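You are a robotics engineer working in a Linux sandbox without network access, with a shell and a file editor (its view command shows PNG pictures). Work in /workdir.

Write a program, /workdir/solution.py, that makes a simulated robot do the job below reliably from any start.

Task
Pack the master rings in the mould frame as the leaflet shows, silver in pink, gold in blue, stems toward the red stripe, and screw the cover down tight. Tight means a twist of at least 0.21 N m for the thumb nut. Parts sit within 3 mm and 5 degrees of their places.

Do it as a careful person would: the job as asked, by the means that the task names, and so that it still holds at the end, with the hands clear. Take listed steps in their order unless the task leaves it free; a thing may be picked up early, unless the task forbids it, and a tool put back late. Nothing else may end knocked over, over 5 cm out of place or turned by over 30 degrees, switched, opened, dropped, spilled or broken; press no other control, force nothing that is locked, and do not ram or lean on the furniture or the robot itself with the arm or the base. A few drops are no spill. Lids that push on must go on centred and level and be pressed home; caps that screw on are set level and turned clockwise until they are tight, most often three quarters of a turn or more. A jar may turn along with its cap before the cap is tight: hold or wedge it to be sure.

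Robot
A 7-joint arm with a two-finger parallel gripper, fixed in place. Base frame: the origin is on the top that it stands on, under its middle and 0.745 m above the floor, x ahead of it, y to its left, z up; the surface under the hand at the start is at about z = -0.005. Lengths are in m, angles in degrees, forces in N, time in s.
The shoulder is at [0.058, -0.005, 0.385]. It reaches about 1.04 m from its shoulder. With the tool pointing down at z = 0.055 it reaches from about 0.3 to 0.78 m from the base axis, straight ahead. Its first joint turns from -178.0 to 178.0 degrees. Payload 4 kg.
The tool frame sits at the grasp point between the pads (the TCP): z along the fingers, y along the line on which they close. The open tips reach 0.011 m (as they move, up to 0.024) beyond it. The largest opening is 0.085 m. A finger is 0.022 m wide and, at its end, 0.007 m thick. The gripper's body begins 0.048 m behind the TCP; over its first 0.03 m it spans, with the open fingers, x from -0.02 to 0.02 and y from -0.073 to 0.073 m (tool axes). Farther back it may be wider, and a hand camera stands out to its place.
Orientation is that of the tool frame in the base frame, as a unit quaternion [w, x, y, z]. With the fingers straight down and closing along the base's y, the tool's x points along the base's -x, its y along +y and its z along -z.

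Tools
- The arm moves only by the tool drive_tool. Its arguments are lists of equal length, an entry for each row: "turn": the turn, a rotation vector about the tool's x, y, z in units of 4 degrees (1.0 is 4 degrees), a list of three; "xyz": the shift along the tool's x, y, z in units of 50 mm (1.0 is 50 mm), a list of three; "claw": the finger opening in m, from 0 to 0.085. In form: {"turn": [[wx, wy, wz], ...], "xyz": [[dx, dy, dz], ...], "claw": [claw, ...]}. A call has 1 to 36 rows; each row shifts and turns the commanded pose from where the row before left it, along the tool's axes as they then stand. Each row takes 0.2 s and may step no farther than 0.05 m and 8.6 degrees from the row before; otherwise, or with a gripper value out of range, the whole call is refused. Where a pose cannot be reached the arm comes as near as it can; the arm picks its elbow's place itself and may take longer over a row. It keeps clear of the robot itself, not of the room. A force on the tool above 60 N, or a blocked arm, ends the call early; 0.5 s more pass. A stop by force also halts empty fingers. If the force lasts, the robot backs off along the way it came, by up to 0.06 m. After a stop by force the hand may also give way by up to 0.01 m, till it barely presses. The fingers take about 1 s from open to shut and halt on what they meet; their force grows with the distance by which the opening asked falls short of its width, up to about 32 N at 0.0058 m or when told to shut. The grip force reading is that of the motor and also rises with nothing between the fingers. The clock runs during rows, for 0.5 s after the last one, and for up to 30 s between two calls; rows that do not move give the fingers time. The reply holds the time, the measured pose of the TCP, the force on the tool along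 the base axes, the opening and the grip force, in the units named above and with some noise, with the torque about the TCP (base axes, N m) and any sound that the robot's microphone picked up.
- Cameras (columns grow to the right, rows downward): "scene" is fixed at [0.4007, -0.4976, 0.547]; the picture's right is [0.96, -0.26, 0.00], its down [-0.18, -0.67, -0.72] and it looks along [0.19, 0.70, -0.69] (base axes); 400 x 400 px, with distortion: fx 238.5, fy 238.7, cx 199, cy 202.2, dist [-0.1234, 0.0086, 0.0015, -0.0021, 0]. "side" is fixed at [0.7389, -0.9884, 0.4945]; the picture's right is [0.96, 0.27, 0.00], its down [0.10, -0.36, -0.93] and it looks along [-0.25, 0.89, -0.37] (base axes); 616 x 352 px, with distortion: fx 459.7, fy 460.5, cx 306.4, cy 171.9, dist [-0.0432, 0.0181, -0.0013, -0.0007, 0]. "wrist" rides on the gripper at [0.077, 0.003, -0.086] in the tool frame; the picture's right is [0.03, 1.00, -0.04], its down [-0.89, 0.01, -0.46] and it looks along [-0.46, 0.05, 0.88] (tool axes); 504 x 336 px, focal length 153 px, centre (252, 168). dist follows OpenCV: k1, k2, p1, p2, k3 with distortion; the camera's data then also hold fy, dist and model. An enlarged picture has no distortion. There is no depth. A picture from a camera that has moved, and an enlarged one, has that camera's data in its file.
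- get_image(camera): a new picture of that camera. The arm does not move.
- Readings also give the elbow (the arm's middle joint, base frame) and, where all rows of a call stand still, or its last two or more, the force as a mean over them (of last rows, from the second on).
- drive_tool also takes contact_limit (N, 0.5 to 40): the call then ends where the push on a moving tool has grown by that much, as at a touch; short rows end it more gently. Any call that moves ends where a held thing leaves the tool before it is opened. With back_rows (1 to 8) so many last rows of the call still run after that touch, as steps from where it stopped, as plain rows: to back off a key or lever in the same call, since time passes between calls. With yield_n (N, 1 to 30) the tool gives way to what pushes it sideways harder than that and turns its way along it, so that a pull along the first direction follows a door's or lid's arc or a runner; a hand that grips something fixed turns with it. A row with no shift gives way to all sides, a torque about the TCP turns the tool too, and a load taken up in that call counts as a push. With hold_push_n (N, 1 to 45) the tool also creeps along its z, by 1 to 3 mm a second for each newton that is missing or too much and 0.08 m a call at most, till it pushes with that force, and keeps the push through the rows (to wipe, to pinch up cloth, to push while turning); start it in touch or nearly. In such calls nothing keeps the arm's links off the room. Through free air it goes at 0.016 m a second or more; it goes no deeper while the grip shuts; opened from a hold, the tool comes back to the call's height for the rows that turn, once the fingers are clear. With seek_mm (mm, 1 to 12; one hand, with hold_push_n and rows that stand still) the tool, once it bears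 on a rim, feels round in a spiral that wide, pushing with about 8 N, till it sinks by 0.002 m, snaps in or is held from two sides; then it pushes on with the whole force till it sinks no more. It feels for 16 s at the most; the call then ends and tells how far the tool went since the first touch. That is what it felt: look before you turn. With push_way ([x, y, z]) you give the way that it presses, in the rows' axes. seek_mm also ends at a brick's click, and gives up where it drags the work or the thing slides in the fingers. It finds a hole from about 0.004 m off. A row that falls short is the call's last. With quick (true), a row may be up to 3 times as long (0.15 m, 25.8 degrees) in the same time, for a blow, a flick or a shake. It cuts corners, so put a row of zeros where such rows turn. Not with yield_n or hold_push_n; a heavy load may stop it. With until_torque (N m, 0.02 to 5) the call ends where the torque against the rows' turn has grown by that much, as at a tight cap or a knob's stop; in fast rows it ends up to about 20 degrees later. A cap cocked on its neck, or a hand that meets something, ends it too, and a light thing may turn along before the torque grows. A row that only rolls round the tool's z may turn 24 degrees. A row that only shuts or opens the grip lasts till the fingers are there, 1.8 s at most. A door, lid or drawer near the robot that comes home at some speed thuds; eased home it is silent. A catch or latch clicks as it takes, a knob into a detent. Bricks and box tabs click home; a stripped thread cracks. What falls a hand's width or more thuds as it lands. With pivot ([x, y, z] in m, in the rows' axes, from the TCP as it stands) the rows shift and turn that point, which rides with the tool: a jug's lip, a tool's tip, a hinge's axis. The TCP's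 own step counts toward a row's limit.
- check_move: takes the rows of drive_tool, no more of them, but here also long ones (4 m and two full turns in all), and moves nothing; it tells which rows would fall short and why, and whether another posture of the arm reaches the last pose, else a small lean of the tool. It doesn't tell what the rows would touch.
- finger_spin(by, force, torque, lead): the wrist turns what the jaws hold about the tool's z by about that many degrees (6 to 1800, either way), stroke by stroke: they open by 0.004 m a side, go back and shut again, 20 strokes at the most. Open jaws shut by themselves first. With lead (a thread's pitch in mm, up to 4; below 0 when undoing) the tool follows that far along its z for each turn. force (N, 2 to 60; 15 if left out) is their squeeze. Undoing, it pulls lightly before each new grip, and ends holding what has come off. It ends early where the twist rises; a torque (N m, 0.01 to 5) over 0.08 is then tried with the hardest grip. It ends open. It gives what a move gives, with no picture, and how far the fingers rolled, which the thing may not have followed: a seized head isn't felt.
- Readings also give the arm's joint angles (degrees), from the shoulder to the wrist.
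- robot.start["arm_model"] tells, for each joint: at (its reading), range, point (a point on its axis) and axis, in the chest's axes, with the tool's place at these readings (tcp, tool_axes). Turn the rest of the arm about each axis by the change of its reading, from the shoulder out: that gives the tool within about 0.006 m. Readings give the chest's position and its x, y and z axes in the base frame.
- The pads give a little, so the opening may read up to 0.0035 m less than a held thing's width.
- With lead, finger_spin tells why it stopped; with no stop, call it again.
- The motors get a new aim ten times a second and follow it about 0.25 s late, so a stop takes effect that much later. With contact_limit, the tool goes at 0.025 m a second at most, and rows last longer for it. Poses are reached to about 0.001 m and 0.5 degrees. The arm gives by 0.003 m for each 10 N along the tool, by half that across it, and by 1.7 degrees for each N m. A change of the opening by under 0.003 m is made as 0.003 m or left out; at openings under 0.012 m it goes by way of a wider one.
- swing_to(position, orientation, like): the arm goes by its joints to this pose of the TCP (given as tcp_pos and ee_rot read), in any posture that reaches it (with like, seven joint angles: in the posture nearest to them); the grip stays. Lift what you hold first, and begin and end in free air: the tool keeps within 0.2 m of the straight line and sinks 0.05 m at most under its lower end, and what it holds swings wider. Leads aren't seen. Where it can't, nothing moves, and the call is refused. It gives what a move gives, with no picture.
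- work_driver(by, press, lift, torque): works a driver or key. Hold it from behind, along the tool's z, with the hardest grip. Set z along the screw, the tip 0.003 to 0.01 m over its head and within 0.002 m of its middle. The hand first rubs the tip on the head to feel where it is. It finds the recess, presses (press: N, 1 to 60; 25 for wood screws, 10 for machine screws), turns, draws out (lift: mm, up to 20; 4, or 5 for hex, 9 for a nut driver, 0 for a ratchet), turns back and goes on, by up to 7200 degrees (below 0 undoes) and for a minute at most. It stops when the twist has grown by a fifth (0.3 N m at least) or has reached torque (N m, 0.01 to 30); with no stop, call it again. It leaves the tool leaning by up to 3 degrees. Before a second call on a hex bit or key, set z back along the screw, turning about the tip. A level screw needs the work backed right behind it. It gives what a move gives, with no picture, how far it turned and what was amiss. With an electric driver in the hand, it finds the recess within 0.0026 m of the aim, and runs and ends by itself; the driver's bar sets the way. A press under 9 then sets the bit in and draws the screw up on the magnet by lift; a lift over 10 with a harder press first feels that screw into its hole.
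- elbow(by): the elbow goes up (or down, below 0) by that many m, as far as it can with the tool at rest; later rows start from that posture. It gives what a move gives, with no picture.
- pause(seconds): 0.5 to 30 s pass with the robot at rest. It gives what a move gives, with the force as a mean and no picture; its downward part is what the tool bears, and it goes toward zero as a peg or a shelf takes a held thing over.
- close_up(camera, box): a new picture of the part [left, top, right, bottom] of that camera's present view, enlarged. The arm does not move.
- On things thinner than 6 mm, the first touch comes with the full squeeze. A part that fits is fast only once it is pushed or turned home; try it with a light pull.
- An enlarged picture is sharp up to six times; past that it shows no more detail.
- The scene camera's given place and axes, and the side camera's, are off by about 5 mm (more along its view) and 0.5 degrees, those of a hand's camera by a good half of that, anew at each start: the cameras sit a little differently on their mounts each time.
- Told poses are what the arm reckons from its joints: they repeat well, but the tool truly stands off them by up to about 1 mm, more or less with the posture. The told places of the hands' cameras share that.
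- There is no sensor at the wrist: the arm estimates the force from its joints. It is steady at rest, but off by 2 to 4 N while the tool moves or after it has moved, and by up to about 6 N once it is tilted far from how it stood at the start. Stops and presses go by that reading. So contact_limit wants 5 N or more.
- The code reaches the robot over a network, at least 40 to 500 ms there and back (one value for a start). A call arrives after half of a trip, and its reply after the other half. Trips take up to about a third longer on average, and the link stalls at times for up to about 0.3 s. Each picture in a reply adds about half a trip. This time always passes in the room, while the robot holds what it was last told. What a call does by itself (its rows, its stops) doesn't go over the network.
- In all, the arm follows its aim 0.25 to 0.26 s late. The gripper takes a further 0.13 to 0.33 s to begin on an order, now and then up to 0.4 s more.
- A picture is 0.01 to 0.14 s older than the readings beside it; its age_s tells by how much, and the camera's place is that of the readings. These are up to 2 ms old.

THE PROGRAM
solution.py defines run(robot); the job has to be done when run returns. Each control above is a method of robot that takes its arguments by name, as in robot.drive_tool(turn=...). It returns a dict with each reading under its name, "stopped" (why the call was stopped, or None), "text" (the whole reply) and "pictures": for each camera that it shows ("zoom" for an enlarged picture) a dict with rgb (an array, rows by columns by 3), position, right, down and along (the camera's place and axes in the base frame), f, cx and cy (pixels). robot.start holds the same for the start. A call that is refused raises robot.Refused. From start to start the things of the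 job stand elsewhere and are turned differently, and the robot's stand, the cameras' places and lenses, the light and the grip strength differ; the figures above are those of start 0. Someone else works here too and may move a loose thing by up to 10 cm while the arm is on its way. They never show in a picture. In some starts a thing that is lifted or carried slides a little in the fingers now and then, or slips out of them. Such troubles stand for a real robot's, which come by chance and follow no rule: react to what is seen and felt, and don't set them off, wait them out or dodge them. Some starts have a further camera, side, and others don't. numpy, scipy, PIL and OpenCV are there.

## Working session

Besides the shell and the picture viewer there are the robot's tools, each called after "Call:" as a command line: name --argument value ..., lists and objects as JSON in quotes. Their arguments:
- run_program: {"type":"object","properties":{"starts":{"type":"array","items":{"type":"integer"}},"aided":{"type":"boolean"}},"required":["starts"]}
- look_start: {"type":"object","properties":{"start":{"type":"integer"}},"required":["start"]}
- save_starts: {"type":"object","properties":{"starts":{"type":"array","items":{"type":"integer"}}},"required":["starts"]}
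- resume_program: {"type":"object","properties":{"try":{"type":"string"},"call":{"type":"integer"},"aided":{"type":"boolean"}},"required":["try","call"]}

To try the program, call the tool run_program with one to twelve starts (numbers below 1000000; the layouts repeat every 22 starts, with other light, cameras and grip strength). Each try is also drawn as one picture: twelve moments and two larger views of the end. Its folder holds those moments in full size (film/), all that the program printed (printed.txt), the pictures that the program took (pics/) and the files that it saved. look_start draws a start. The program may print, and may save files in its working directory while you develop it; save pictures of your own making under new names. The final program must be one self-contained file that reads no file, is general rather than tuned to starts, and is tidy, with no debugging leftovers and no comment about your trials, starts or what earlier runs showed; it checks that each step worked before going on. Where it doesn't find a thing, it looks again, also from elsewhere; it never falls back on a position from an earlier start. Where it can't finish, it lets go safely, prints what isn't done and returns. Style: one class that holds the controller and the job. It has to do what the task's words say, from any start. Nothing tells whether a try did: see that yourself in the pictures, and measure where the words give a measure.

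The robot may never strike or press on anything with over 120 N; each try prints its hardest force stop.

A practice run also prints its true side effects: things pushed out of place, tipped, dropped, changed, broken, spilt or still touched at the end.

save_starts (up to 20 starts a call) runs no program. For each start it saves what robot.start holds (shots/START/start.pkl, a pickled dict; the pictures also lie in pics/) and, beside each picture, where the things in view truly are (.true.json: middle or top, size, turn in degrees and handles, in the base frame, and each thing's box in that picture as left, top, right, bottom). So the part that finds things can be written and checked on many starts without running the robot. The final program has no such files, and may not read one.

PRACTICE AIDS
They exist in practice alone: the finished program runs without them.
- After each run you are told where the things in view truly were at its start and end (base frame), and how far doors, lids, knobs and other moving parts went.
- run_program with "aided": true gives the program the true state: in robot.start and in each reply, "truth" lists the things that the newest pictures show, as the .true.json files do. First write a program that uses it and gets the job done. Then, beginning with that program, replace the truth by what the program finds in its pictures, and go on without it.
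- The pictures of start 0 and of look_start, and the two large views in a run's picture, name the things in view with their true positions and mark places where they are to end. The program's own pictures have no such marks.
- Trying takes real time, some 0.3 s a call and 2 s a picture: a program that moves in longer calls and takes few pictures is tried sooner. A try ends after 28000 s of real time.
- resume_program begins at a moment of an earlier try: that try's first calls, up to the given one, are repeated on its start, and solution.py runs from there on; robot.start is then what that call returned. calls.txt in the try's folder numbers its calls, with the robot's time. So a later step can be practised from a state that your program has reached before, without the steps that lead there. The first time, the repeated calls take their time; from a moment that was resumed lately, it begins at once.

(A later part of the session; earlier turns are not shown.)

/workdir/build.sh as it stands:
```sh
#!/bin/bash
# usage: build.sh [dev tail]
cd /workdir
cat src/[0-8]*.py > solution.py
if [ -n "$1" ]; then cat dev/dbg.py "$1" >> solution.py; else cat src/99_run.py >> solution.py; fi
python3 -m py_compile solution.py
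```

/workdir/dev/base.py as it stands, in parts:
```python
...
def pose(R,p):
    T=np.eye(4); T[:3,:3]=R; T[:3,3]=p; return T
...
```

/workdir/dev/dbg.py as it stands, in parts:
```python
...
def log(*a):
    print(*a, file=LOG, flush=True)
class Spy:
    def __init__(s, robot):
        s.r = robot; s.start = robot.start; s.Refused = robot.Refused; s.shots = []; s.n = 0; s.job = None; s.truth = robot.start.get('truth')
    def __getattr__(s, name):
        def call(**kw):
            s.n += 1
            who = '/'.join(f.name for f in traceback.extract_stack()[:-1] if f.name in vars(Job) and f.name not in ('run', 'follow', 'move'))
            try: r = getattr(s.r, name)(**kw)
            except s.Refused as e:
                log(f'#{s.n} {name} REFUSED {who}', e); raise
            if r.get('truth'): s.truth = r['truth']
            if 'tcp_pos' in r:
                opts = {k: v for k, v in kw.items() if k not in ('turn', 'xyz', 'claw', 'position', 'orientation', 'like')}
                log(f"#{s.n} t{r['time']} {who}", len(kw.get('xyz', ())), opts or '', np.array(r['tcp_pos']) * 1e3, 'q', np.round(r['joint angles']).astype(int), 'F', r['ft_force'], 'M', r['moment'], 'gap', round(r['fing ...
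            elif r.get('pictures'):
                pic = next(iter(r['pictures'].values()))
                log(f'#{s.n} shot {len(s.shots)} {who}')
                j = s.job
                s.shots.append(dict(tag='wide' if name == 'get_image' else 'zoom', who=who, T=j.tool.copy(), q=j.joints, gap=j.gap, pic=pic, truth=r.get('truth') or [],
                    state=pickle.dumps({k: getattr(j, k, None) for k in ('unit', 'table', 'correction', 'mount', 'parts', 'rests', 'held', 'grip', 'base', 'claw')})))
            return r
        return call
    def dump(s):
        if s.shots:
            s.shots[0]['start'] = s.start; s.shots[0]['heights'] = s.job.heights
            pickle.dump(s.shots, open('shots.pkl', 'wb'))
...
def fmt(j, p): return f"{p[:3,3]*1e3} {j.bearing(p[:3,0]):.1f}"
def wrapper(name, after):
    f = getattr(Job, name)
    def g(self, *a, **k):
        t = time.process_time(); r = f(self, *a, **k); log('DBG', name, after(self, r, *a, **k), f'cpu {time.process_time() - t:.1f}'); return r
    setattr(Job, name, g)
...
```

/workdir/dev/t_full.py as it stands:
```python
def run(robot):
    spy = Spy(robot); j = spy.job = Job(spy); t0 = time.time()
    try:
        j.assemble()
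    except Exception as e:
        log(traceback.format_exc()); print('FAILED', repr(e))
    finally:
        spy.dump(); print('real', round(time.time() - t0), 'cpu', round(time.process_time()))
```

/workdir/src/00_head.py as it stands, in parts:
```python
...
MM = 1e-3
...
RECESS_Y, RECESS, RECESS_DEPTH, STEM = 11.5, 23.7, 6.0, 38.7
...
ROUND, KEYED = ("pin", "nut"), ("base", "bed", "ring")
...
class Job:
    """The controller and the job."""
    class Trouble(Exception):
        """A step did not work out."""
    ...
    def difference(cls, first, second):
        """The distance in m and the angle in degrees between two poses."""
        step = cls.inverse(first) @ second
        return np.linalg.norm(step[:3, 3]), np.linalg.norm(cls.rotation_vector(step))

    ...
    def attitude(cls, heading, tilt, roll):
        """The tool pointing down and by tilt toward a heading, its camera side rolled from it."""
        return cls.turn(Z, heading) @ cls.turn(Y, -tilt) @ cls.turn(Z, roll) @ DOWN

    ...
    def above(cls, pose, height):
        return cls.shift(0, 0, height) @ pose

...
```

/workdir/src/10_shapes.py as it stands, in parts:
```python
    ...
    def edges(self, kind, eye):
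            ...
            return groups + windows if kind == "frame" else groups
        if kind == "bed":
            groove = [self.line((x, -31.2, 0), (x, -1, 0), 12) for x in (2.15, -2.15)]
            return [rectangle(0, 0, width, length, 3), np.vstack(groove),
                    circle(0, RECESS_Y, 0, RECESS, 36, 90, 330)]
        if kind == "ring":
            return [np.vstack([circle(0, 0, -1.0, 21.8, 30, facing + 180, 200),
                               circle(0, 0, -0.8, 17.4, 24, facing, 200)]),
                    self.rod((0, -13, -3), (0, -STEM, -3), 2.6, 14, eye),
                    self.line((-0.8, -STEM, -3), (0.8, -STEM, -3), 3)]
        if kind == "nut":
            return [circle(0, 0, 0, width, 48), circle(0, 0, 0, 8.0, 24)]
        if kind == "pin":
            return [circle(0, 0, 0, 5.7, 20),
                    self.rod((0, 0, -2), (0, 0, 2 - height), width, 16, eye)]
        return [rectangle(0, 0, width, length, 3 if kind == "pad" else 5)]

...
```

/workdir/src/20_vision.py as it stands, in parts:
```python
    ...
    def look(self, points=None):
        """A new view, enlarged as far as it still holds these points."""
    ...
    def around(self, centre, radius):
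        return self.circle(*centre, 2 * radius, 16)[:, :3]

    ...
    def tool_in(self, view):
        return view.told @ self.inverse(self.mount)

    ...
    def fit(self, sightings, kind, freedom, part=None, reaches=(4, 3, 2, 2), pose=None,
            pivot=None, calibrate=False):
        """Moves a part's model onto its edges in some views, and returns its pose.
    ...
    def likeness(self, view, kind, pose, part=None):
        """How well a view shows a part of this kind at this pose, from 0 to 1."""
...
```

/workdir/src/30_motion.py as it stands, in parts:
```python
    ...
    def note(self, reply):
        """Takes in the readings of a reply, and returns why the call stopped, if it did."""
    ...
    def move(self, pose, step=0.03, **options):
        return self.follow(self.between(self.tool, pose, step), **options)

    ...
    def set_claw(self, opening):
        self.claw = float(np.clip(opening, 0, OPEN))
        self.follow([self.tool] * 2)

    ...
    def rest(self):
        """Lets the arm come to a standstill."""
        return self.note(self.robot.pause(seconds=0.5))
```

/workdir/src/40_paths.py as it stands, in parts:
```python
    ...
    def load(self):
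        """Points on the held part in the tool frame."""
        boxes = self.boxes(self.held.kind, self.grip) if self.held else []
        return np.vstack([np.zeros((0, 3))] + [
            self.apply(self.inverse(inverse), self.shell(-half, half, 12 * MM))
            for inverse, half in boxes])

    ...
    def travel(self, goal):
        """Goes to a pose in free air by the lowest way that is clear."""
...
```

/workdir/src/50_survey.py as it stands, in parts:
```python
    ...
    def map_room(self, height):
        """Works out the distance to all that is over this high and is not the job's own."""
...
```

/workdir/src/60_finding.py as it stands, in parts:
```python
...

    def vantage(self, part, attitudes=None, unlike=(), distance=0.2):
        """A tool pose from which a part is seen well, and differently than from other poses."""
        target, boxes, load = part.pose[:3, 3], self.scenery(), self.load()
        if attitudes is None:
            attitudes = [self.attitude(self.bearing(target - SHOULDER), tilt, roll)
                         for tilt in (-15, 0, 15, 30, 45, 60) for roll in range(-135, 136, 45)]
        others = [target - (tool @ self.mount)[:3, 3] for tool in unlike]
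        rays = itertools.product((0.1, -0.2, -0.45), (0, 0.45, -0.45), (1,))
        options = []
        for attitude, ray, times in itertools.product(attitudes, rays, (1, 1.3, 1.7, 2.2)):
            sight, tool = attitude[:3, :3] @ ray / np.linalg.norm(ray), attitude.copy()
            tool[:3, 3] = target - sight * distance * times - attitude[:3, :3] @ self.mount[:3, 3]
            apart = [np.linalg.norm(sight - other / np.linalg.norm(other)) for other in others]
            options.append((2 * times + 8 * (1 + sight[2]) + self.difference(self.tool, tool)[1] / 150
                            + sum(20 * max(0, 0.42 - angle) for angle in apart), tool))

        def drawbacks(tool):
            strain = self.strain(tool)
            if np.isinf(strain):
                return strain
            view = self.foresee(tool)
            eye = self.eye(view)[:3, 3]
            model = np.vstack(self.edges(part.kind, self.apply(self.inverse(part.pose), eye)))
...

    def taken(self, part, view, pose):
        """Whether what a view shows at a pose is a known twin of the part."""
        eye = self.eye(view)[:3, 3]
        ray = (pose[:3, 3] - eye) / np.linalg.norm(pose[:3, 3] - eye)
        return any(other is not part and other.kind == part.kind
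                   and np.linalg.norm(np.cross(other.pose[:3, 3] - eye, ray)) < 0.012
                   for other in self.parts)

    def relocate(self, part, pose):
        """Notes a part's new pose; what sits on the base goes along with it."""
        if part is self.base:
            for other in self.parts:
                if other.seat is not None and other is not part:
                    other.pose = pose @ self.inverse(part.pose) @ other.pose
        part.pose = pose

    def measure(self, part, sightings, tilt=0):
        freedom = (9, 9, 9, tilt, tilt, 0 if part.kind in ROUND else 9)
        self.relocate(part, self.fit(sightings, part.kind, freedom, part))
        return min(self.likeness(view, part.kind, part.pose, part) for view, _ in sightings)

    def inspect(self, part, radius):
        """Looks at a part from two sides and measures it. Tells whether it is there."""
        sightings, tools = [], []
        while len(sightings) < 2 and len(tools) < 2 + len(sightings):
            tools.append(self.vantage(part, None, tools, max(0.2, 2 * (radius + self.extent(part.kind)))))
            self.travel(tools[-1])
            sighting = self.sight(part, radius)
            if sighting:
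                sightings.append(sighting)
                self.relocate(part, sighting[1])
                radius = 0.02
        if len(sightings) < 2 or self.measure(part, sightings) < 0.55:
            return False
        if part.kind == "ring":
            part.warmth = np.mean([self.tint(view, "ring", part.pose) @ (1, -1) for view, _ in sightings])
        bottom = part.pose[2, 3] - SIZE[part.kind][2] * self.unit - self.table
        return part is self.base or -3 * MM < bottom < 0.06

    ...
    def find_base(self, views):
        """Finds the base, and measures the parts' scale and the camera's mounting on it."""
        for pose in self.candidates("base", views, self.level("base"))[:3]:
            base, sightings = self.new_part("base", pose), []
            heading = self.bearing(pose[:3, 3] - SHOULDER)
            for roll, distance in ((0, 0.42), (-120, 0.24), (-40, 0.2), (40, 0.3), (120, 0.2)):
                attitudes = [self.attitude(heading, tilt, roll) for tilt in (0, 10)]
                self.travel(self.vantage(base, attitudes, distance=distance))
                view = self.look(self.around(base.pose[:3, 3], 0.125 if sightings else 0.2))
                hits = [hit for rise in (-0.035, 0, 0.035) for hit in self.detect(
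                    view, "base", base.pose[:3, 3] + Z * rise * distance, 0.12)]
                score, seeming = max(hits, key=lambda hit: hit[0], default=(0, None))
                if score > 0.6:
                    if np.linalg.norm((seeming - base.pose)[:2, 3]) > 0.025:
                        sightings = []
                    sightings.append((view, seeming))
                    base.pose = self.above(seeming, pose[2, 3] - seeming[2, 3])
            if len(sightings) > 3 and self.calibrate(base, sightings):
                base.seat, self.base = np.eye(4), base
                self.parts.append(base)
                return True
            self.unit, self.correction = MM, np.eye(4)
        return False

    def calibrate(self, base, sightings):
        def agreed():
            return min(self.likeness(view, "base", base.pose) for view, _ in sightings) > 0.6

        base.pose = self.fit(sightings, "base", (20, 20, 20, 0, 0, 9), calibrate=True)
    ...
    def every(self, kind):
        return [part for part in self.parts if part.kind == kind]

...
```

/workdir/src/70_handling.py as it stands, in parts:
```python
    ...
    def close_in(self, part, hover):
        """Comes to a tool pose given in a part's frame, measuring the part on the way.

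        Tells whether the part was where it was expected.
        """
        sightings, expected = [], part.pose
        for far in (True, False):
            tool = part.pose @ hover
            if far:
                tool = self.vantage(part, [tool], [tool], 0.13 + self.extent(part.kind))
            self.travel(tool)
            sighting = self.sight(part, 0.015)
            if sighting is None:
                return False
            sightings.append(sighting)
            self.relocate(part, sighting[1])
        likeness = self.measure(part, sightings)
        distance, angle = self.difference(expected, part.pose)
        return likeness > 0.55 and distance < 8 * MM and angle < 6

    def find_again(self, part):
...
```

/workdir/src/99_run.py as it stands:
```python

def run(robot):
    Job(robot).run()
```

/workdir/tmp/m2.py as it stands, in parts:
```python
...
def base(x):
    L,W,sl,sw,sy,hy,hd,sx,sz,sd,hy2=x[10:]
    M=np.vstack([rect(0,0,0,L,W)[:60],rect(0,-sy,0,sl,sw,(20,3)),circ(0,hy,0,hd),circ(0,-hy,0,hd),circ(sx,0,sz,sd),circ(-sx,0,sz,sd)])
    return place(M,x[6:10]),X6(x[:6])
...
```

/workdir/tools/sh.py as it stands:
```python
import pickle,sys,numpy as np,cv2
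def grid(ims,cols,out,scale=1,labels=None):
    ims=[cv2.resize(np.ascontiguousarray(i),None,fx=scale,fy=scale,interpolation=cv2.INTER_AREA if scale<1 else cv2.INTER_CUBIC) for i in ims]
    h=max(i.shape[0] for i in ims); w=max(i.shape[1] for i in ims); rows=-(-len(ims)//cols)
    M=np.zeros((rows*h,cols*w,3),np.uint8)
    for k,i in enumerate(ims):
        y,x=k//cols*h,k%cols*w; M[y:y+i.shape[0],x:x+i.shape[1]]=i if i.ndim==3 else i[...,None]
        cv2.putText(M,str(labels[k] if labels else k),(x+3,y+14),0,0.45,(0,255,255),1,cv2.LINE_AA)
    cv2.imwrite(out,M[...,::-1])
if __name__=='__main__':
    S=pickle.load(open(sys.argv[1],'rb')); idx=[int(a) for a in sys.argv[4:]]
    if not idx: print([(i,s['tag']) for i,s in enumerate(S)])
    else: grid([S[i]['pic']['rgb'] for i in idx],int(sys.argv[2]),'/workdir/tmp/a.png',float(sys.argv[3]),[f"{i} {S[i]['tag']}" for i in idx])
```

View /workdir/tmp/a.png

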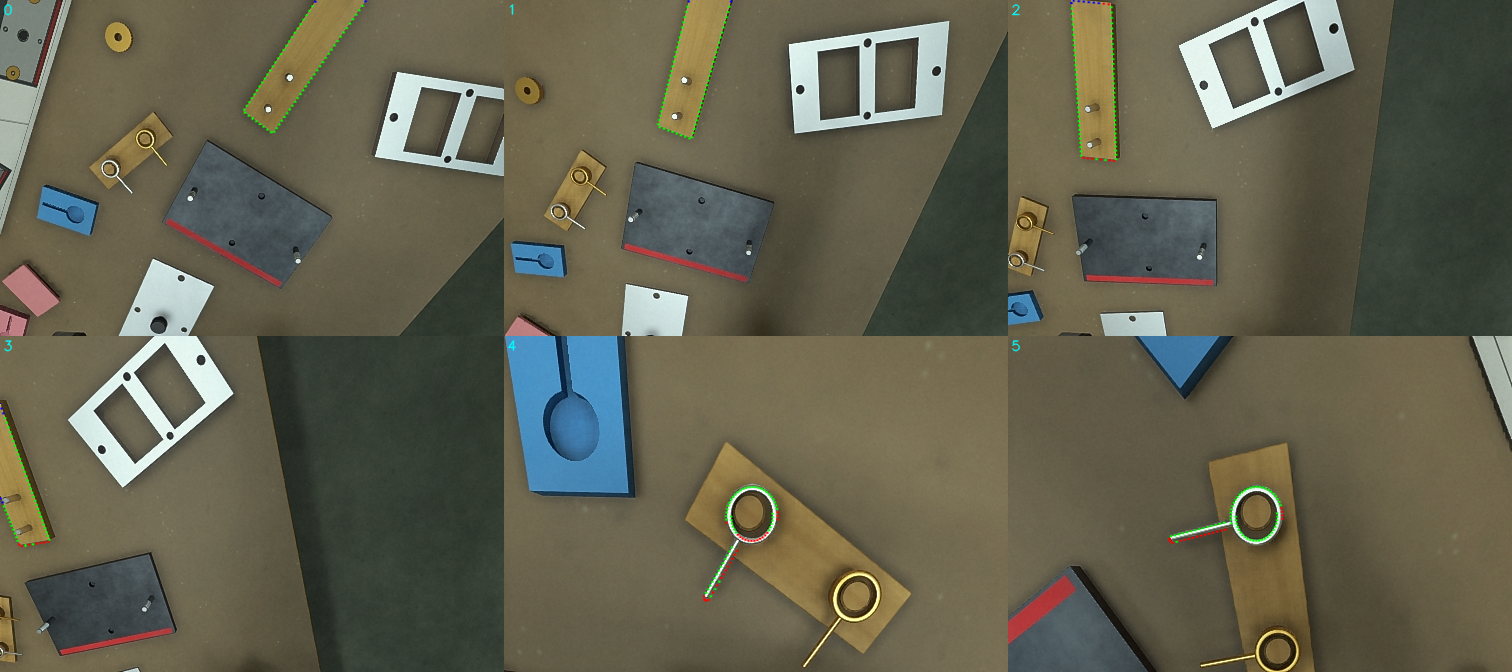

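```bash
cd /workdir && python3 - <<'EOF'
import re
def sub(f,a,b):
    s=open(f).read(); assert s.count(a)==1,(f,a,s.count(a)); open(f,'w').write(s.replace(a,b))
sub('src/10_shapes.py',"(0, -STEM, -3), 2.6, 14, eye)","(0, -STEM, -3), 2.1, 14, eye)")
sub('src/60_finding.py','''        freedom = (9, 9, 9, tilt, tilt, 0 if part.kind in ROUND else 9)
        self.relocate(part, self.fit(sightings, part.kind, freedom, part))
        return min(self.likeness(view, part.kind, part.pose, part) for view, _ in sightings)
''','''        """Works out a part's pose from several sightings. Tells whether they agree."""
        freedom = (9, 9, 9, tilt, tilt, 0 if part.kind in ROUND else 9)
        self.relocate(part, self.fit(sightings, part.kind, freedom, part, reaches=()))
        return all(self.off_sight(*sighting, part) < 1.5 * MM for sighting in sightings)
''')
sub('src/60_finding.py','''    def taken(self, part, view, pose):
        """Whether what a view shows at a pose is a known twin of the part."""
        eye = self.eye(view)[:3, 3]
        ray = (pose[:3, 3] - eye) / np.linalg.norm(pose[:3, 3] - eye)
        return any(other is not part and other.kind == part.kind
                   and np.linalg.norm(np.cross(other.pose[:3, 3] - eye, ray)) < 0.012
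                   for other in self.parts)
''','''    def off_sight(self, view, pose, part):
        """How far a part is from the line of sight to a pose."""
        eye = self.eye(view)[:3, 3]
        ray = (pose[:3, 3] - eye) / np.linalg.norm(pose[:3, 3] - eye)
        return np.linalg.norm(np.cross(part.pose[:3, 3] - eye, ray))

    def taken(self, part, view, pose):
        """Whether what a view shows at a pose is a known twin of the part."""
        return any(other is not part and self.off_sight(view, pose, other) < 0.012
                   for other in self.every(part.kind))
''')
sub('src/60_finding.py',"or self.measure(part, sightings) < 0.55:","or not self.measure(part, sightings):")
sub('src/60_finding.py','''            for roll, distance in ((0, 0.42), (-120, 0.24), (-40, 0.2), (40, 0.3), (120, 0.2)):
                attitudes = [self.attitude(heading, tilt, roll) for tilt in (0, 10)]
                self.travel(self.vantage(base, attitudes, distance=distance))
''','''            for roll, distance in ((0, 0.42), (-120, 0.24), (-120, 0.18), (-40, 0.18), (-40, 0.3),
                                   (40, 0.18), (40, 0.18), (120, 0.18), (120, 0.24)):
                attitudes = [self.attitude(heading, tilt, roll) for tilt in (0, 10)]
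                lately = [self.tool_in(view) for view, _ in sightings[-3:]]
                self.travel(self.vantage(base, attitudes, lately, distance, 0.8))
''')
sub('src/60_finding.py',"unlike=(), distance=0.2):","unlike=(), distance=0.2, spread=0.42):")
sub('src/60_finding.py',"sum(20 * max(0, 0.42 - angle) for angle in apart), tool))","20 * max(0, spread - min(apart, default=spread)), tool))")
sub('src/60_finding.py',"if len(sightings) > 3 and","if len(sightings) > 5 and")
sub('src/60_finding.py','''        def agreed():
            return min(self.likeness(view, "base", base.pose) for view, _ in sightings) > 0.6
''','''        def agreed():
            return np.median([self.likeness(view, "base", base.pose) for view, _ in sightings]) > 0.6
''')
sub('src/70_handling.py','''        likeness = self.measure(part, sightings)
        distance, angle = self.difference(expected, part.pose)
        return likeness > 0.55 and distance < 8 * MM and angle < 6
''','''        agreed = self.measure(part, sightings)
        freedom = (1, 1, 0, 0, 0, 0 if part.kind in ROUND else 0.2)
        self.relocate(part, self.fit(sightings[1:], part.kind, freedom, part, pose=part.pose))
        distance, angle = self.difference(expected, part.pose)
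        return agreed and distance < 8 * MM and angle < 6
''')
open('dev/dbg.py','a').write('''def _trouble(self, *a):
    Exception.__init__(self, *a); log('DBG TROUBLE', *a, '/'.join(f.name for f in traceback.extract_stack()[:-1] if f.name in vars(Job)))
Job.Trouble.__init__ = _trouble
wrapper('close_in', lambda j, r, part, hover: f"{part.kind} {r} {fmt(j, part.pose)}")
''')
open('tools/ed.py','w').write('''def sub(f,a,b):
    f='/workdir/'+f; s=open(f).read(); assert s.count(a)==1,(f,a,s.count(a)); open(f,'w').write(s.replace(a,b))
def method(f,name,text):
    """replace a whole method"""
    import re
    f='/workdir/'+f; s=open(f).read()
    m=re.search(r'(    @\\w+\\n)?    def '+name+r'\\(.*?(?=\\n    @|\\n    def |\\n    # ---|\\Z)',s,re.S); assert m,name
    open(f,'w').write(s[:m.start()]+text.strip('\\n')+'\\n'+s[m.end():] if text else s[:m.start()-1]+s[m.end():])
''')
EOF
grep -n -A12 "shot 84" runs/014_start23/log.txt | cut -c1-200; ./build.sh dev/t_full.py
```

```text
268:#234 shot 84 assemble/take_stock/gather/inspect/sight/look
269-DBG sight ring None r0.03 NONE cpu 0.1
270-#235 t442.2 assemble/take_stock/gather/inspect/travel 2  [215.1 644.6 114. ] q [76 65 -1 51  1 64 -7] F [0.8, -0.5, -1.7] M [0.13, 0.04, 0.04] gap 84.8 0.1 
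271-#236 t444.9 assemble/take_stock/gather/inspect/travel/swing 0  [266.3 616.7 116.3] q [ 72  54   0  79   4  32 -13] F [0.5, 1.1, -2.3] M [-0.11, 0.06, 0.01] gap 84.8 0.1 
272-#237 t446.4 assemble/take_stock/gather/inspect/travel/swing/rest 0 {'seconds': 0.5} [266.2 616.8 116.1] q [ 72  54   0  79   4  32 -13] F [0.5, 1.0, -2.3] M [-0.11, 0.05, -0.01] gap 84.8 0.0 
273-#238 t447.7 assemble/take_stock/gather/inspect/travel 2  [266.2 616.7 115. ] q [ 73  54   0  79   5  32 -13] F [-0.8, -2.0, -2.7] M [0.33, -0.18, 0.04] gap 84.8 0.0 
274-#239 shot 85 assemble/take_stock/gather/inspect/sight/look
275-DBG sight block None r0.03 NONE cpu 0.0
276-#240 t450.3 assemble/take_stock/gather/inspect/travel 3  [266.4 617.7 161.8] q [ 73  50   0  78   4  37 -12] F [-0.1, 0.4, -1.2] M [0.03, -0.04, -0.08] gap 84.8 0.1 
277-#241 t452.6 assemble/take_stock/gather/inspect/travel/swing 0  [309.2 490.6 187.2] q [ 63  38   0 100   0  28   1] F [2.0, -1.4, -1.0] M [0.21, 0.22, 0.15] gap 84.8 0.1 
278-#242 t454.0 assemble/take_stock/gather/inspect/travel/swing/rest 0 {'seconds': 0.5} [309.  490.8 186.9] q [ 63  38   0 100   0  28   1] F [2.0, -1.5, -1.1] M [0.23, 0.22, 0.16] gap 84.8 0.0 
279-#243 t455.5 assemble/take_stock/gather/inspect/travel 2  [309.1 489.8 187. ] q [ 62  38   0 100   0  28   1] F [0.3, -1.3, -0.9] M [0.25, -0.03, 0.09] gap 84.8 0.0 
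280-#244 shot 86 assemble/take_stock/gather/inspect/sight/look
```

Call:
run_program --starts '[23,27,29]' --aided true

```text
start 23: the program ran to its end; ended at 981 s after 580 calls; force stops 0; side effects: none; picture: runs/015_start23/film.png
truly, at the start (base frame, m): mould clamp base middle [0.339, -0.101, 0.02], turned -139.0 degrees; double mould frame middle [0.372, -0.375, 0.001], turned 63.0 degrees; cover plate middle [0.227, 0.071, 0.005], turned 135.0 degrees; guide pin middle [0.463, -0.169, 0.016], turned 96.0 degrees; rubber bed middle [0.28, 0.302, -0.002], turned 48.0 degrees; master ring middle [0.444, 0.034, 0.014], turned -70.0 degrees; rubber pad middle [0.333, 0.228, 0.007], turned -74.0 degrees; guide pin middle [0.487, -0.201, 0.016], turned -113.0 degrees; rubber bed middle [0.423, 0.124, -0.002], turned 141.0 degrees; master ring middle [0.463, -0.022, 0.014], turned -71.0 degrees; rubber pad middle [0.693, -0.317, 0.007], turned -76.0 degrees; thumb nut middle [0.588, -0.031, -0.001], turned 69.0 degrees; thumb nut middle [0.668, -0.114, -0.001], turned -35.0 degrees; ring rest middle [0.467, 0.012, 0.003], turned -71.0 degrees; pin block middle [0.502, -0.221, 0.0], turned -53.0 degrees; leaflet middle [0.602, 0.179, 0.12], turned -46.0 degrees
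truly, at the end (base frame, m): mould clamp base middle [0.339, -0.101, 0.02], turned -139.0 degrees; double mould frame middle [0.339, -0.1, 0.015], turned 41.0 degrees; cover plate middle [0.227, 0.071, 0.005], turned 135.0 degrees; guide pin middle [0.363, -0.129, 0.018], turned 74.0 degrees; rubber bed middle [0.284, 0.305, -0.002], turned 46.0 degrees; master ring middle [0.444, 0.034, 0.014], turned -70.0 degrees; rubber pad middle [0.333, 0.228, 0.007], turned -74.0 degrees; guide pin middle [0.314, -0.072, 0.018], turned -14.0 degrees; rubber bed middle [0.423, 0.124, -0.002], turned 141.0 degrees; master ring middle [0.463, -0.022, 0.014], turned -71.0 degrees; rubber pad middle [0.693, -0.317, 0.007], turned -76.0 degrees; thumb nut middle [0.588, -0.031, -0.001], turned 69.0 degrees; thumb nut middle [0.668, -0.114, -0.001], turned -35.0 degrees; wooden block middle [0.333, 0.228, -0.002], turned -74.0 degrees; talc jar middle [0.305, 0.486, 0.041], turned -22.0 degrees; leaflet middle [0.602, 0.179, 0.12], turned -46.0 degrees
FAILED Trouble('the bed cannot be taken')
real 553 cpu 107

start 27: the program ran to its end; ended at 170 s after 149 calls; force stops 0; side effects: none; picture: runs/015_start27/film.png
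truly, at the start (base frame, m): mould clamp base middle [0.334, -0.14, 0.024], turned -156.0 degrees; double mould frame middle [0.503, -0.396, 0.007], turned 78.0 degrees; cover plate middle [0.222, 0.093, 0.01], turned 111.0 degrees; guide pin middle [0.542, -0.203, 0.02], turned -129.0 degrees; rubber bed middle [0.148, 0.298, 0.003], turned -154.0 degrees; master ring middle [0.408, 0.024, 0.02], turned -27.0 degrees; rubber pad middle [0.365, 0.217, 0.012], turned -81.0 degrees; guide pin middle [0.561, -0.235, 0.02], turned 63.0 degrees; rubber bed middle [0.307, 0.301, 0.003], turned 133.0 degrees; master ring middle [0.457, -0.001, 0.02], turned -37.0 degrees; rubber pad middle [0.721, -0.375, 0.012], turned -67.0 degrees; thumb nut middle [0.63, -0.439, 0.005], turned -180.0 degrees; thumb nut middle [0.739, -0.228, 0.005], turned -82.0 degrees; wooden block middle [0.365, 0.217, 0.003], turned -81.0 degrees; talc jar middle [0.415, 0.478, 0.045], turned -29.0 degrees; ring rest middle [0.44, 0.024, 0.009], turned -27.0 degrees
truly, at the end (base frame, m): mould clamp base middle [0.334, -0.14, 0.024], turned -156.0 degrees; double mould frame middle [0.503, -0.396, 0.007], turned 78.0 degrees; cover plate middle [0.222, 0.093, 0.01], turned 111.0 degrees; guide pin middle [0.542, -0.203, 0.02], turned -129.0 degrees; rubber bed middle [0.148, 0.298, 0.003], turned -154.0 degrees; master ring middle [0.408, 0.024, 0.02], turned -27.0 degrees; rubber pad middle [0.365, 0.217, 0.012], turned -81.0 degrees; guide pin middle [0.561, -0.235, 0.02], turned 63.0 degrees; rubber bed middle [0.307, 0.301, 0.003], turned 133.0 degrees; master ring middle [0.457, -0.001, 0.02], turned -37.0 degrees; rubber pad middle [0.721, -0.375, 0.012], turned -67.0 degrees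; thumb nut middle [0.63, -0.439, 0.005], turned -180.0 degrees; thumb nut middle [0.739, -0.228, 0.005], turned -82.0 degrees; ring rest middle [0.44, 0.024, 0.009], turned -27.0 degrees
FAILED Trouble('the hand did not arrive (it fell short)')
real 119 cpu 25

start 29: the program ran to its end; ended at 646 s after 478 calls; force stops 0; side effects: none; picture: runs/015_start29/film.png
truly, at the start (base frame, m): mould clamp base middle [0.427, 0.146, 0.02], turned -100.0 degrees; double mould frame middle [0.239, 0.135, 0.003], turned 1.0 degrees; cover plate middle [0.656, 0.11, 0.006], turned -19.0 degrees; guide pin middle [0.601, 0.242, 0.016], turned 153.0 degrees; rubber bed middle [0.034, 0.448, -0.001], turned 88.0 degrees; master ring middle [0.417, 0.374, 0.017], turned 5.0 degrees; rubber pad middle [0.062, 0.302, 0.009], turned -3.0 degrees; guide pin middle [0.639, 0.248, 0.016], turned 175.0 degrees; rubber bed middle [0.134, 0.393, -0.001], turned -95.0 degrees; master ring middle [0.355, 0.371, 0.017], turned -4.0 degrees; rubber pad middle [0.729, 0.42, 0.009], turned 10.0 degrees; thumb nut middle [0.816, 0.234, 0.001], turned 92.0 degrees; thumb nut middle [0.536, 0.334, 0.001], turned -88.0 degrees; ring rest middle [0.386, 0.386, 0.006], turned 5.0 degrees; pin block middle [0.662, 0.252, 0.001], turned 9.0 degrees; leaflet middle [0.429, 0.536, 0.133], turned 4.0 degrees
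truly, at the end (base frame, m): mould clamp base middle [0.427, 0.146, 0.02], turned -100.0 degrees; double mould frame middle [0.427, 0.146, 0.016], turned 80.0 degrees; cover plate middle [0.656, 0.11, 0.006], turned -19.0 degrees; guide pin middle [0.462, 0.14, 0.018], turned 172.0 degrees; rubber bed middle [0.037, 0.458, -0.001], turned 101.0 degrees; master ring middle [0.417, 0.374, 0.017], turned 5.0 degrees; rubber pad middle [0.062, 0.302, 0.009], turned -3.0 degrees; guide pin middle [0.392, 0.152, 0.018], turned -162.0 degrees; rubber bed middle [0.134, 0.393, -0.001], turned -95.0 degrees; master ring middle [0.355, 0.371, 0.017], turned -4.0 degrees; rubber pad middle [0.729, 0.42, 0.009], turned 10.0 degrees; thumb nut middle [0.816, 0.234, 0.001], turned 92.0 degrees; thumb nut middle [0.536, 0.334, 0.001], turned -88.0 degrees; talc jar middle [-0.068, 0.599, 0.04], turned 14.0 degrees; wooden block middle [0.062, 0.302, 0.0], turned -3.0 degrees; ring rest middle [0.386, 0.386, 0.006], turned 5.0 degrees
FAILED Trouble('the bed cannot be taken')
real 411 cpu 91
```

```bash
cd /workdir && grep -E "DBG (calib|TROUBLE)" runs/015_start*/log.txt | cut -c1-200; grep DBG runs/015_start23/log.txt | sed -n '/choose_hold pin/,$p' | sed 's/ cpu 0\..//' | cut -c5-150 | head -60; grep -E "^#" runs/015_start27/log.txt | tail -6 | cut -c1-200
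```

```text
runs/015_start23/log.txt:DBG calibrate True unit 1.0267 table -7.45 corr [1.17 3.35 2.28] [-0.   -0.12 -0.1 ] [ 338.52 -100.62    5.9 ] -139.5 cpu 0.2
runs/015_start23/log.txt:DBG TROUBLE there is no clear way assemble/take_stock/gather/inspect/travel
runs/015_start23/log.txt:DBG TROUBLE the bed cannot be taken assemble/install/fetch
runs/015_start27/log.txt:DBG TROUBLE the hand did not arrive (it fell short) assemble/take_stock/find_base/travel/arrive
runs/015_start29/log.txt:DBG calibrate True unit 0.9740 table -5.76 corr [-0.29  1.8   3.72] [ 0.2   0.03 -0.18] [426.31 146.44   6.9 ] -100.3 cpu 0.2
runs/015_start29/log.txt:DBG TROUBLE the bed cannot be taken assemble/install/fetch
choose_hold pin yaw 0 tilt 0
sight pin None r0.015 [ 463.09 -168.74   36.73] 0.0 [1.   0.88]
sight pin None r0.015 [ 464.13 -168.58   37.03] 0.0 [1. 1.]
measure pin [ 463.29 -168.67   35.71] 0.0 like 1.00
close_in pin True [ 463.32 -168.65   35.71] 0.0
grip pin [-0.8   0.08 -0.07] [-0.09  0.86  0.  ] [1. 1.]
sight base None r0.015 [ 338.47 -100.65    6.11] -139.5 [0.73 1.   1.   1.  ]
sight base None r0.015 [ 338.68 -100.76    6.05] -139.5 [0.95 1.   1.   1.  ]
measure base [ 338.57 -100.7     5.94] -139.5 like 1.00
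close_in base True [ 338.66 -100.71    5.94] -139.4
grip pin [-0.05 -0.08 -0.13] [0.22 0.03 0.  ] [1.   0.89]
lowered pin [0.07 0.2  0.05] [ 0.07 -0.14  0.01] [0. 0. 0.]
sight pin None r0.01 [ 363.04 -129.37   37.98] -19.4 [1.   0.86]
sight pin None r0.02 [ 362.96 -129.34   38.25] -19.4 [1.   0.82]
measure pin [ 363.   -129.38   38.31] -19.4 like 1.00
seated pin [-0.31  0.01  0.34] [0. 0. 0.] True
choose_hold pin yaw 0 tilt 5 cpu 1.5
sight pin None r0.015 [ 486.91 -200.66   35.99] 0.0 [1.   0.88]
sight pin None r0.015 [ 486.87 -200.67   35.9 ] 0.0 [1.   0.92]
measure pin [ 486.93 -200.69   36.14] 0.0 like 1.00
close_in pin True [ 486.97 -200.75   36.14] 0.0
grip pin [-0.46  0.02  0.07] [0.15 0.5  0.  ] [1.   0.78]
sight base None r0.015 [ 338.55 -100.68    6.53] -139.5 [0.9 1.  1.  1. ]
sight base None r0.015 [ 338.63 -100.66    6.1 ] -139.5 [0.95 1.   1.   1.  ]
measure base [ 338.57 -100.65    6.26] -139.5 like 1.00
close_in base True [ 338.57 -100.65    6.26] -139.5
grip pin [-0.1   0.02  0.13] [-0.01  0.69  0.  ] [1.   0.89]
lowered pin [0.25 0.12 0.52] [ 0.21 -0.14  0.04] [0. 0. 0.]
sight pin None r0.01 [313.93 -72.55  38.32] 100.5 [1.   0.96]
sight pin None r0.02 [314.32 -72.45  38.59] 100.5 [1. 1.]
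measure pin [314.01 -72.3   37.94] 100.5 like 1.00
seated pin [-0.45  0.03 -0.36] [ 0.  0. -0.] True
choose_hold frame yaw -90 tilt 0
sight frame None r0.015 [ 371.82 -374.94   10.92] 63.4 [1. 1. 1. 1.]
sight frame None r0.015 [ 371.62 -375.19   10.74] 63.4 [1. 1. 1. 1.]
measure frame [ 371.77 -375.05   10.86] 63.4 like 1.00
close_in frame True [ 371.65 -375.21   10.86] 63.4
grip frame [-0.5   0.06 -0.35] [ 0.05 -0.14  0.01] [0.98 0.94 1.   1.  ]
sight base None r0.015 [ 338.44 -100.45    5.88] -139.5 [0.86 1.    nan 1.  ]
sight base None r0.015 [ 338.9  -100.69    6.15] -139.9 [0.95  nan  nan  nan]
measure base [ 338.43 -100.53    5.78] -139.6 like 1.00
close_in base True [ 338.29 -100.62    5.78] -139.5
grip frame [-0.03 -0.02  0.04] [ 0.   -0.05  0.01] [1.   1.   0.95 0.95]
lowered frame [ 0.02 -0.36 -0.3 ] [ 0.1  -0.09  0.09] [0. 0. 0.]
sight frame None r0.01 [ 339.06 -100.33   24.77] 40.7 [ 1. nan  1.  1.]
sight frame None r0.02 [ 339.06 -100.41   24.64] 40.7 [1. 1. 1. 1.]
measure frame [ 339.07 -100.36   24.72] 40.7 like 1.00
seated frame [ 0.76 -0.31  0.04] [0.   0.   0.14] True
choose_hold bed yaw 0 tilt 0
sight bed pink r0.015 [280.48 301.99   4.52] 47.9 [1. 1. 1.]
sight bed pink r0.015 [280.42 302.35   4.26] 47.9 [1. 1. 1.]
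measure bed [280.4  302.18   4.06] 47.9 like 1.00
close_in bed True [280.34 302.27   4.06] 47.9
sight bed pink r0.02 [277.92 304.53   4.67] 48.4 [1. 1. 1.]
sight bed pink r0.02 [278.23 304.95   4.78] 48.4 [1. 1. 1.]
measure bed [277.98 304.66   4.01] 48.4 like 1.00
choose_hold bed yaw 0 tilt 0
sight bed pink r0.015 [277.94 304.46   4.65] 48.4 [1. 1. 1.]
sight bed pink r0.015 [278.24 305.01   4.35] 48.3 [0.99 1.   1.  ]
measure bed [277.98 304.68   3.72] 48.3 like 1.00
#144 t161.4 assemble/take_stock/find_base/travel 2  [ 252.6 -244.8  119.2] q [-53  34  -1 132   2  14 144] F [-0.4, 0.4, -1.6] M [-0.02, -0.07, 0.07] gap 85.1 0.1 
#145 t163.8 assemble/take_stock/find_base/travel/swing 0  [ 238.6 -139.4  273.6] q [-41   1  -4 134   1  45 130] F [-1.4, -0.2, -1.6] M [0.18, -0.14, 0.02] gap 85.1 0.1 
#146 swing_to REFUSED assemble/take_stock/find_base/travel/swing it found no way there; nothing moved
#147 t168.1 assemble/take_stock/find_base/travel/swing 6  [162.9 -59.1 330. ] q [-91 -31 -29 137 -15  71 164] F [-0.1, -1.3, -1.1] M [0.32, 0.01, 0.03] gap 85.1 0.0 
#148 t169.2 assemble/take_stock/find_base/travel/swing/rest 0 {'seconds': 0.5} [162.7 -59.3 330.1] q [-91 -31 -30 137 -15  71 164] F [-0.2, -1.3, -1.2] M [0.31, 0.0, 0.03] gap 85.1 0.0 
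#149 t170.0 assemble/take_stock/find_base/travel 3  [162.7 -59.3 330.1] q [-91 -31 -30 137 -15  71 164] F [-0.2, -1.3, -1.1] M [0.31, 0.0, 0.03] gap 85.1 0.1 
```

```bash
cd /workdir && sed -n '/choose_hold bed/,$p' runs/015_start23/log.txt | grep -E "pick(/feel|/set_claw|/settle| )" | head -9 | sed 's/assemble.install.fetch.//' | cut -c1-220; sed -n '/choose_hold bed/,$p' runs/015_start29/log.txt | grep -E "pick(/feel|/set_claw|/settle| )|choose_hold|close_in bed" | head -12 | sed 's/assemble.install.fetch.//' | cut -c1-220; grep -B7 -m1 TROUBLE runs/015_start23/log.txt | cut -c1-220
```

```text
#487 t826.5 pick/set_claw 2  [383.4  29.6 155. ] q [  8  29   4 129  -5  23 -64] F [-0.7, -0.9, 0.5] M [0.21, -0.29, -0.01] gap 83.7 0.0 
#496 t841.4 pick/settle 4  [279.7 301.5  22.7] q [ 54  52   0 120   1   8  -7] F [0.5, 1.0, 1.3] M [-0.15, -0.03, 0.11] gap 83.7 0.0 
#497 t843.1 pick/settle 4  [280.3 302.1  21.9] q [ 53  52   0 121   1   7  -7] F [0.3, -0.5, -1.0] M [0.02, -0.04, 0.09] gap 83.7 0.0 
#498 t844.7 pick/feel 3 {'contact_limit': 7} [280.6 302.5  15.9] q [ 54  53   0 120   1   7  -6] F [1.2, 1.7, -0.4] M [-0.2, -0.01, 0.07] gap 83.7 0.1 
#499 t847.4 pick/set_claw 2  [280.4 302.3  29.6] q [ 53  51   0 120   1   9  -6] F [-2.6, -4.2, 33.4] M [-0.29, 0.21, 0.01] gap 60.8 35.1 
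#500 t850.6 pick/set_claw 2  [280.4 302.4  30. ] q [ 54  51   0 120   1   9  -6] F [1.8, 0.9, -0.2] M [-0.09, 0.21, 0.08] gap 83.7 0.0 
#501 t852.2 pick 3  [280.3 302.1  41.5] q [ 54  49   0 121   1  10  -6] F [1.7, 0.5, -0.9] M [0.01, 0.18, -0.02] gap 83.7 0.1 
#506 t859.0 pick/set_claw 2  [281.8 307.4 100. ] q [ 53  40  -2 120   4  20  -3] F [0.7, -0.4, -0.8] M [0.1, -0.02, 0.05] gap 83.7 0.0 
#511 t866.0 pick/settle 4  [277.9 305.   21.5] q [ 54  52   0 120   2   8  -7] F [0.1, 0.3, 0.7] M [-0.05, -0.1, 0.06] gap 83.7 0.0 
DBG choose_hold bed yaw 0 tilt 0 cpu 0.0
#374 t512.9 pick/set_claw 2  [354.5  79.4 144.9] q [ 14  29  -1 132   2  19 -40] F [1.9, 1.4, -0.6] M [-0.18, 0.5, -0.02] gap 80.8 0.1 
DBG close_in bed True [ 33.83 448.31   5.05] 87.6 cpu 0.2
#384 t525.1 pick/settle 4  [ 33.7 448.2  24.9] q [ 92  54  -1 106   1  19  -6] F [0.3, -0.1, 2.2] M [-0.07, 0.03, 0.08] gap 80.8 0.1 
#385 t526.4 pick/settle 4  [ 34.2 448.6  24.7] q [ 93  54   0 106   1  20  -6] F [-2.4, -0.8, 1.0] M [0.07, -0.3, 0.12] gap 80.8 0.0 
#386 t527.8 pick/settle 4  [ 33.4 448.5  24.3] q [ 93  54   0 106   1  20  -7] F [-0.7, -1.8, 0.3] M [0.17, -0.02, 0.17] gap 80.8 0.0 
#387 t529.2 pick/settle 4  [ 33.9 448.1  23.9] q [ 93  54   0 106   1  20  -7] F [0.6, -0.8, -1.7] M [0.04, 0.29, 0.02] gap 80.8 0.0 
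#388 t530.3 pick/feel 3 {'contact_limit': 7} [ 34.1 448.7  17.5] q [ 93  55   0 105   1  19  -7] F [0.4, -0.9, 0.3] M [0.11, 0.2, 0.18] gap 80.8 0.1 
#389 t532.6 pick/set_claw 2  [ 34.  449.3  29.5] q [ 93  54  -1 106   1  20  -6] F [-1.8, -6.7, 28.9] M [-0.28, -0.36, 0.12] gap 59.2 33.8 
#390 t535.6 pick/set_claw 2  [ 33.9 449.8  36.6] q [ 93  53   0 106   2  21  -7] F [-1.1, -0.1, -1.4] M [0.01, -0.07, 0.01] gap 80.4 0.2 
#391 t536.8 pick 3  [ 33.5 446.7  38.8] q [ 93  52  -1 106   1  21  -7] F [0.2, -1.3, -1.8] M [0.12, 0.22, -0.22] gap 80.4 0.0 
DBG choose_hold bed yaw 0 tilt 0 cpu 0.0
DBG sight ring None r0.03 NONE cpu 0.1
#235 t428.8 assemble/take_stock/gather/inspect/travel 4  [461.6  41.3 113.6] q [  6  40   0 115   0  26  44] F [0.5, -1.2, -1.1] M [0.17, -0.1, 0.02] gap 84.8 0.1 
#236 shot 85 assemble/take_stock/gather/inspect/sight/look
DBG sight ring None r0.03 [457.99  39.73  19.25] -70.7 [0.93 0.96 0.33] cpu 0.1
#237 t431.7 assemble/take_stock/gather/inspect/travel 5  [462.3 -87.8 113.7] q [-15  40  -3 113   4  26  59] F [0.3, -0.8, -1.1] M [0.09, 0.04, -0.01] gap 84.8 0.1 
#238 shot 86 assemble/take_stock/gather/inspect/sight/look
DBG sight ring None r0.02 NONE cpu 0.1
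DBG TROUBLE there is no clear way assemble/take_stock/gather/inspect/travel
```

```bash
cd /workdir && python3 - <<'EOF'
import sys; sys.path.insert(0,'tools')
from ed import *
sub('dev/dbg.py',"            s.n += 1\n","            s.states[s.n] = s.state(); s.n += 1\n")
sub('dev/dbg.py',"s.shots = []; s.n = 0;","s.shots = []; s.states = {}; s.n = 0;")
sub('dev/dbg.py',"""state=pickle.dumps({k: getattr(j, k, None) for k in ('unit', 'table', 'correction', 'mount', 'parts', 'rests', 'held', 'grip', 'base', 'claw')})))""","state=s.state(), n=s.n))")
sub('dev/dbg.py',"    def dump(s):\n","""    def state(s):
        return pickle.dumps({k: v for k, v in vars(s.job).items() if k not in ('robot', 'reply', 'lens', 'heights', 'field', 'spectra', 'skins', 'arm', 'outskirts')})
    def dump(s):
        pickle.dump(dict(start=s.start, heights=s.job.heights, states=s.states), open('states.pkl', 'wb'))
""")
open('dev/dbg.py','a').write('''def resumed(robot, blob):
    import zlib, base64
    d = pickle.loads(zlib.decompress(base64.b64decode(blob)))
    spy = Spy(robot); spy.start = d['start']; spy.n = d['n']; j = spy.job = Job(spy)
    vars(j).update(pickle.loads(d['state'])); j.heights = d['heights']; j.map_room(0.03)
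    if 'tcp_pos' in robot.start: j.note(robot.start)
    else: j.rest()
    return spy, j
def guarded(spy, j, body):
    t0 = time.time()
    try: body(j)
    except Exception as e:
        log(traceback.format_exc()); print('FAILED', repr(e))
    finally:
        spy.dump(); print('real', round(time.time() - t0), 'cpu', round(time.process_time()))
''')
open('tools/resume.py','w').write('''# usage: resume.py try call body.py   (body.py defines body(j))
import sys,pickle,zlib,base64,os,subprocess,re,numpy as np
t,n,body=sys.argv[1],int(sys.argv[2]),sys.argv[3]; d='/workdir/runs/'+t
if os.path.exists(d+'/states.pkl'):
    P=pickle.load(open(d+'/states.pkl','rb')); start,H,state=P['start'],P['heights'],P['states'][n]
else:
    S=pickle.load(open(d+'/shots.pkl','rb')); start,H=S[0]['start'],S[0]['heights']
    k=max(int(m[2]) for m in re.finditer(r'#(\\d+) shot (\\d+)',open(d+'/log.txt').read()) if int(m[1])<=n); state=S[k]['state']
start=dict(start); w=dict(start['pictures']['wrist']); w['rgb']=np.zeros_like(w['rgb']); start['pictures']={'wrist':w}
blob=base64.b64encode(zlib.compress(pickle.dumps(dict(start=start,heights=H,state=state,n=n)))).decode()
open('/workdir/tmp/tail.py','w').write(open(body).read()+f"\\nBLOB = '{blob}'\\ndef run(robot):\\n    guarded(*resumed(robot, BLOB), body)\\n")
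subprocess.run(['/workdir/build.sh','tmp/tail.py'])
''')
open('dev/t_full.py','w').write('''def run(robot):
    spy = Spy(robot); j = spy.job = Job(spy)
    guarded(spy, j, Job.assemble)
''')
open('tmp/body.py','w').write('''def body(j):
    T = j.tool.copy()
    def pic():
        j.look(j.around(j.tool[:3, 3] - 0.02 * Z, 0.06))
    pic()
    for g in (76, 72.5, 69.4, 66.3):
        j.set_claw(g * MM); pic()
    j.set_claw(0.084); j.move(j.above(T, -0.006)); pic()
    for g in (70.2,):
        j.set_claw(g * MM); pic()
    j.move(j.above(T, 0.02)); pic()
    j.set_claw(67 * MM); pic()
    j.set_claw(60 * MM); pic()
''')
EOF
python3 tools/resume.py 015_start23 498 tmp/body.py
```

```text
(no output)
```

Call:
resume_program --try "015_start23" --call 498 --aided true

```text
start 23: the program ran to its end; ended at 887 s after 20 calls; force stops 0; side effects: none; picture: runs/016_start23/film.png
truly, at the start (base frame, m): mould clamp base middle [0.339, -0.101, 0.02], turned -139.0 degrees; double mould frame middle [0.372, -0.375, 0.001], turned 63.0 degrees; cover plate middle [0.227, 0.071, 0.005], turned 135.0 degrees; guide pin middle [0.463, -0.169, 0.016], turned 96.0 degrees; rubber bed middle [0.28, 0.302, -0.002], turned 48.0 degrees; master ring middle [0.444, 0.034, 0.014], turned -70.0 degrees; rubber pad middle [0.333, 0.228, 0.007], turned -74.0 degrees; guide pin middle [0.487, -0.201, 0.016], turned -113.0 degrees; rubber bed middle [0.423, 0.124, -0.002], turned 141.0 degrees; master ring middle [0.463, -0.022, 0.014], turned -71.0 degrees; rubber pad middle [0.693, -0.317, 0.007], turned -76.0 degrees; thumb nut middle [0.588, -0.031, -0.001], turned 69.0 degrees; thumb nut middle [0.668, -0.114, -0.001], turned -35.0 degrees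; ring rest middle [0.467, 0.012, 0.003], turned -71.0 degrees; pin block middle [0.502, -0.221, 0.0], turned -53.0 degrees; leaflet middle [0.602, 0.179, 0.12], turned -46.0 degrees
truly, at the end (base frame, m): mould clamp base middle [0.339, -0.101, 0.02], turned -139.0 degrees; double mould frame middle [0.339, -0.101, 0.015], turned 41.0 degrees; cover plate middle [0.227, 0.071, 0.005], turned 135.0 degrees; guide pin middle [0.364, -0.129, 0.018], turned 73.0 degrees; rubber bed middle [0.276, 0.307, -0.002], turned 49.0 degrees; master ring middle [0.444, 0.034, 0.014], turned -70.0 degrees; rubber pad middle [0.333, 0.228, 0.007], turned -74.0 degrees; guide pin middle [0.314, -0.072, 0.018], turned -17.0 degrees; rubber bed middle [0.423, 0.124, -0.002], turned 141.0 degrees; master ring middle [0.463, -0.022, 0.014], turned -71.0 degrees; rubber pad middle [0.693, -0.317, 0.007], turned -76.0 degrees; thumb nut middle [0.588, -0.031, -0.001], turned 69.0 degrees; thumb nut middle [0.668, -0.114, -0.001], turned -35.0 degrees; wooden block middle [0.333, 0.228, -0.002], turned -74.0 degrees; talc jar middle [0.305, 0.486, 0.041], turned -22.0 degrees; leaflet middle [0.602, 0.179, 0.12], turned -46.0 degrees
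real 16 cpu 1
```

```bash
cd /workdir && grep -v shot runs/016_start23/log.txt | sed 's/q \[[^]]*\]//' | cut -c1-160; python3 tools/sh.py runs/016_start23/shots.pkl 4 0.75 0 1 2 3 4 5 6 7 8 9
```

```text
#500 t865.6 set_claw 2  [280.6 302.1  30.7]  F [2.1, -0.7, 0.6] M [0.16, 0.3, 0.01] gap 76.4 0.0 
#502 t868.2 set_claw 2  [280.6 302.   30.7]  F [2.1, -0.6, 0.6] M [0.16, 0.29, 0.01] gap 72.4 0.1 
#504 t870.3 set_claw 2  [280.6 302.   30.7]  F [2.1, -0.7, 0.6] M [0.17, 0.29, 0.0] gap 69.1 0.0 
#506 t872.8 set_claw 2  [280.6 302.   30.7]  F [2.1, -0.7, 0.6] M [0.17, 0.29, 0.01] gap 66.4 0.1 
#508 t875.3 set_claw 2  [280.6 302.   30.7]  F [2.1, -0.7, 0.6] M [0.15, 0.28, -0.01] gap 84.5 0.1 
#509 t876.5  1  [277.1 304.1  12.1]  F [-3.4, -0.2, 9.1] M [0.4, 0.27, 0.19] gap 86.4 6.1 
#511 t879.0 set_claw 2  [275.8 305.7  17.7]  F [-7.0, 1.1, 21.2] M [0.59, 0.71, 0.27] gap 73.2 10.0 
#513 t881.2  2  [283.8 300.   40.5]  F [1.7, -1.0, -0.3] M [0.11, 0.22, 0.04] gap 70.5 0.0 
#515 t883.8 set_claw 2  [283.8 300.   40.3]  F [1.7, -1.0, -0.3] M [0.1, 0.22, 0.04] gap 67.2 0.0 
#517 t886.2 set_claw 2  [283.8 300.   40.3]  F [1.7, -1.0, -0.3] M [0.11, 0.22, 0.04] gap 60.5 0.0 
```

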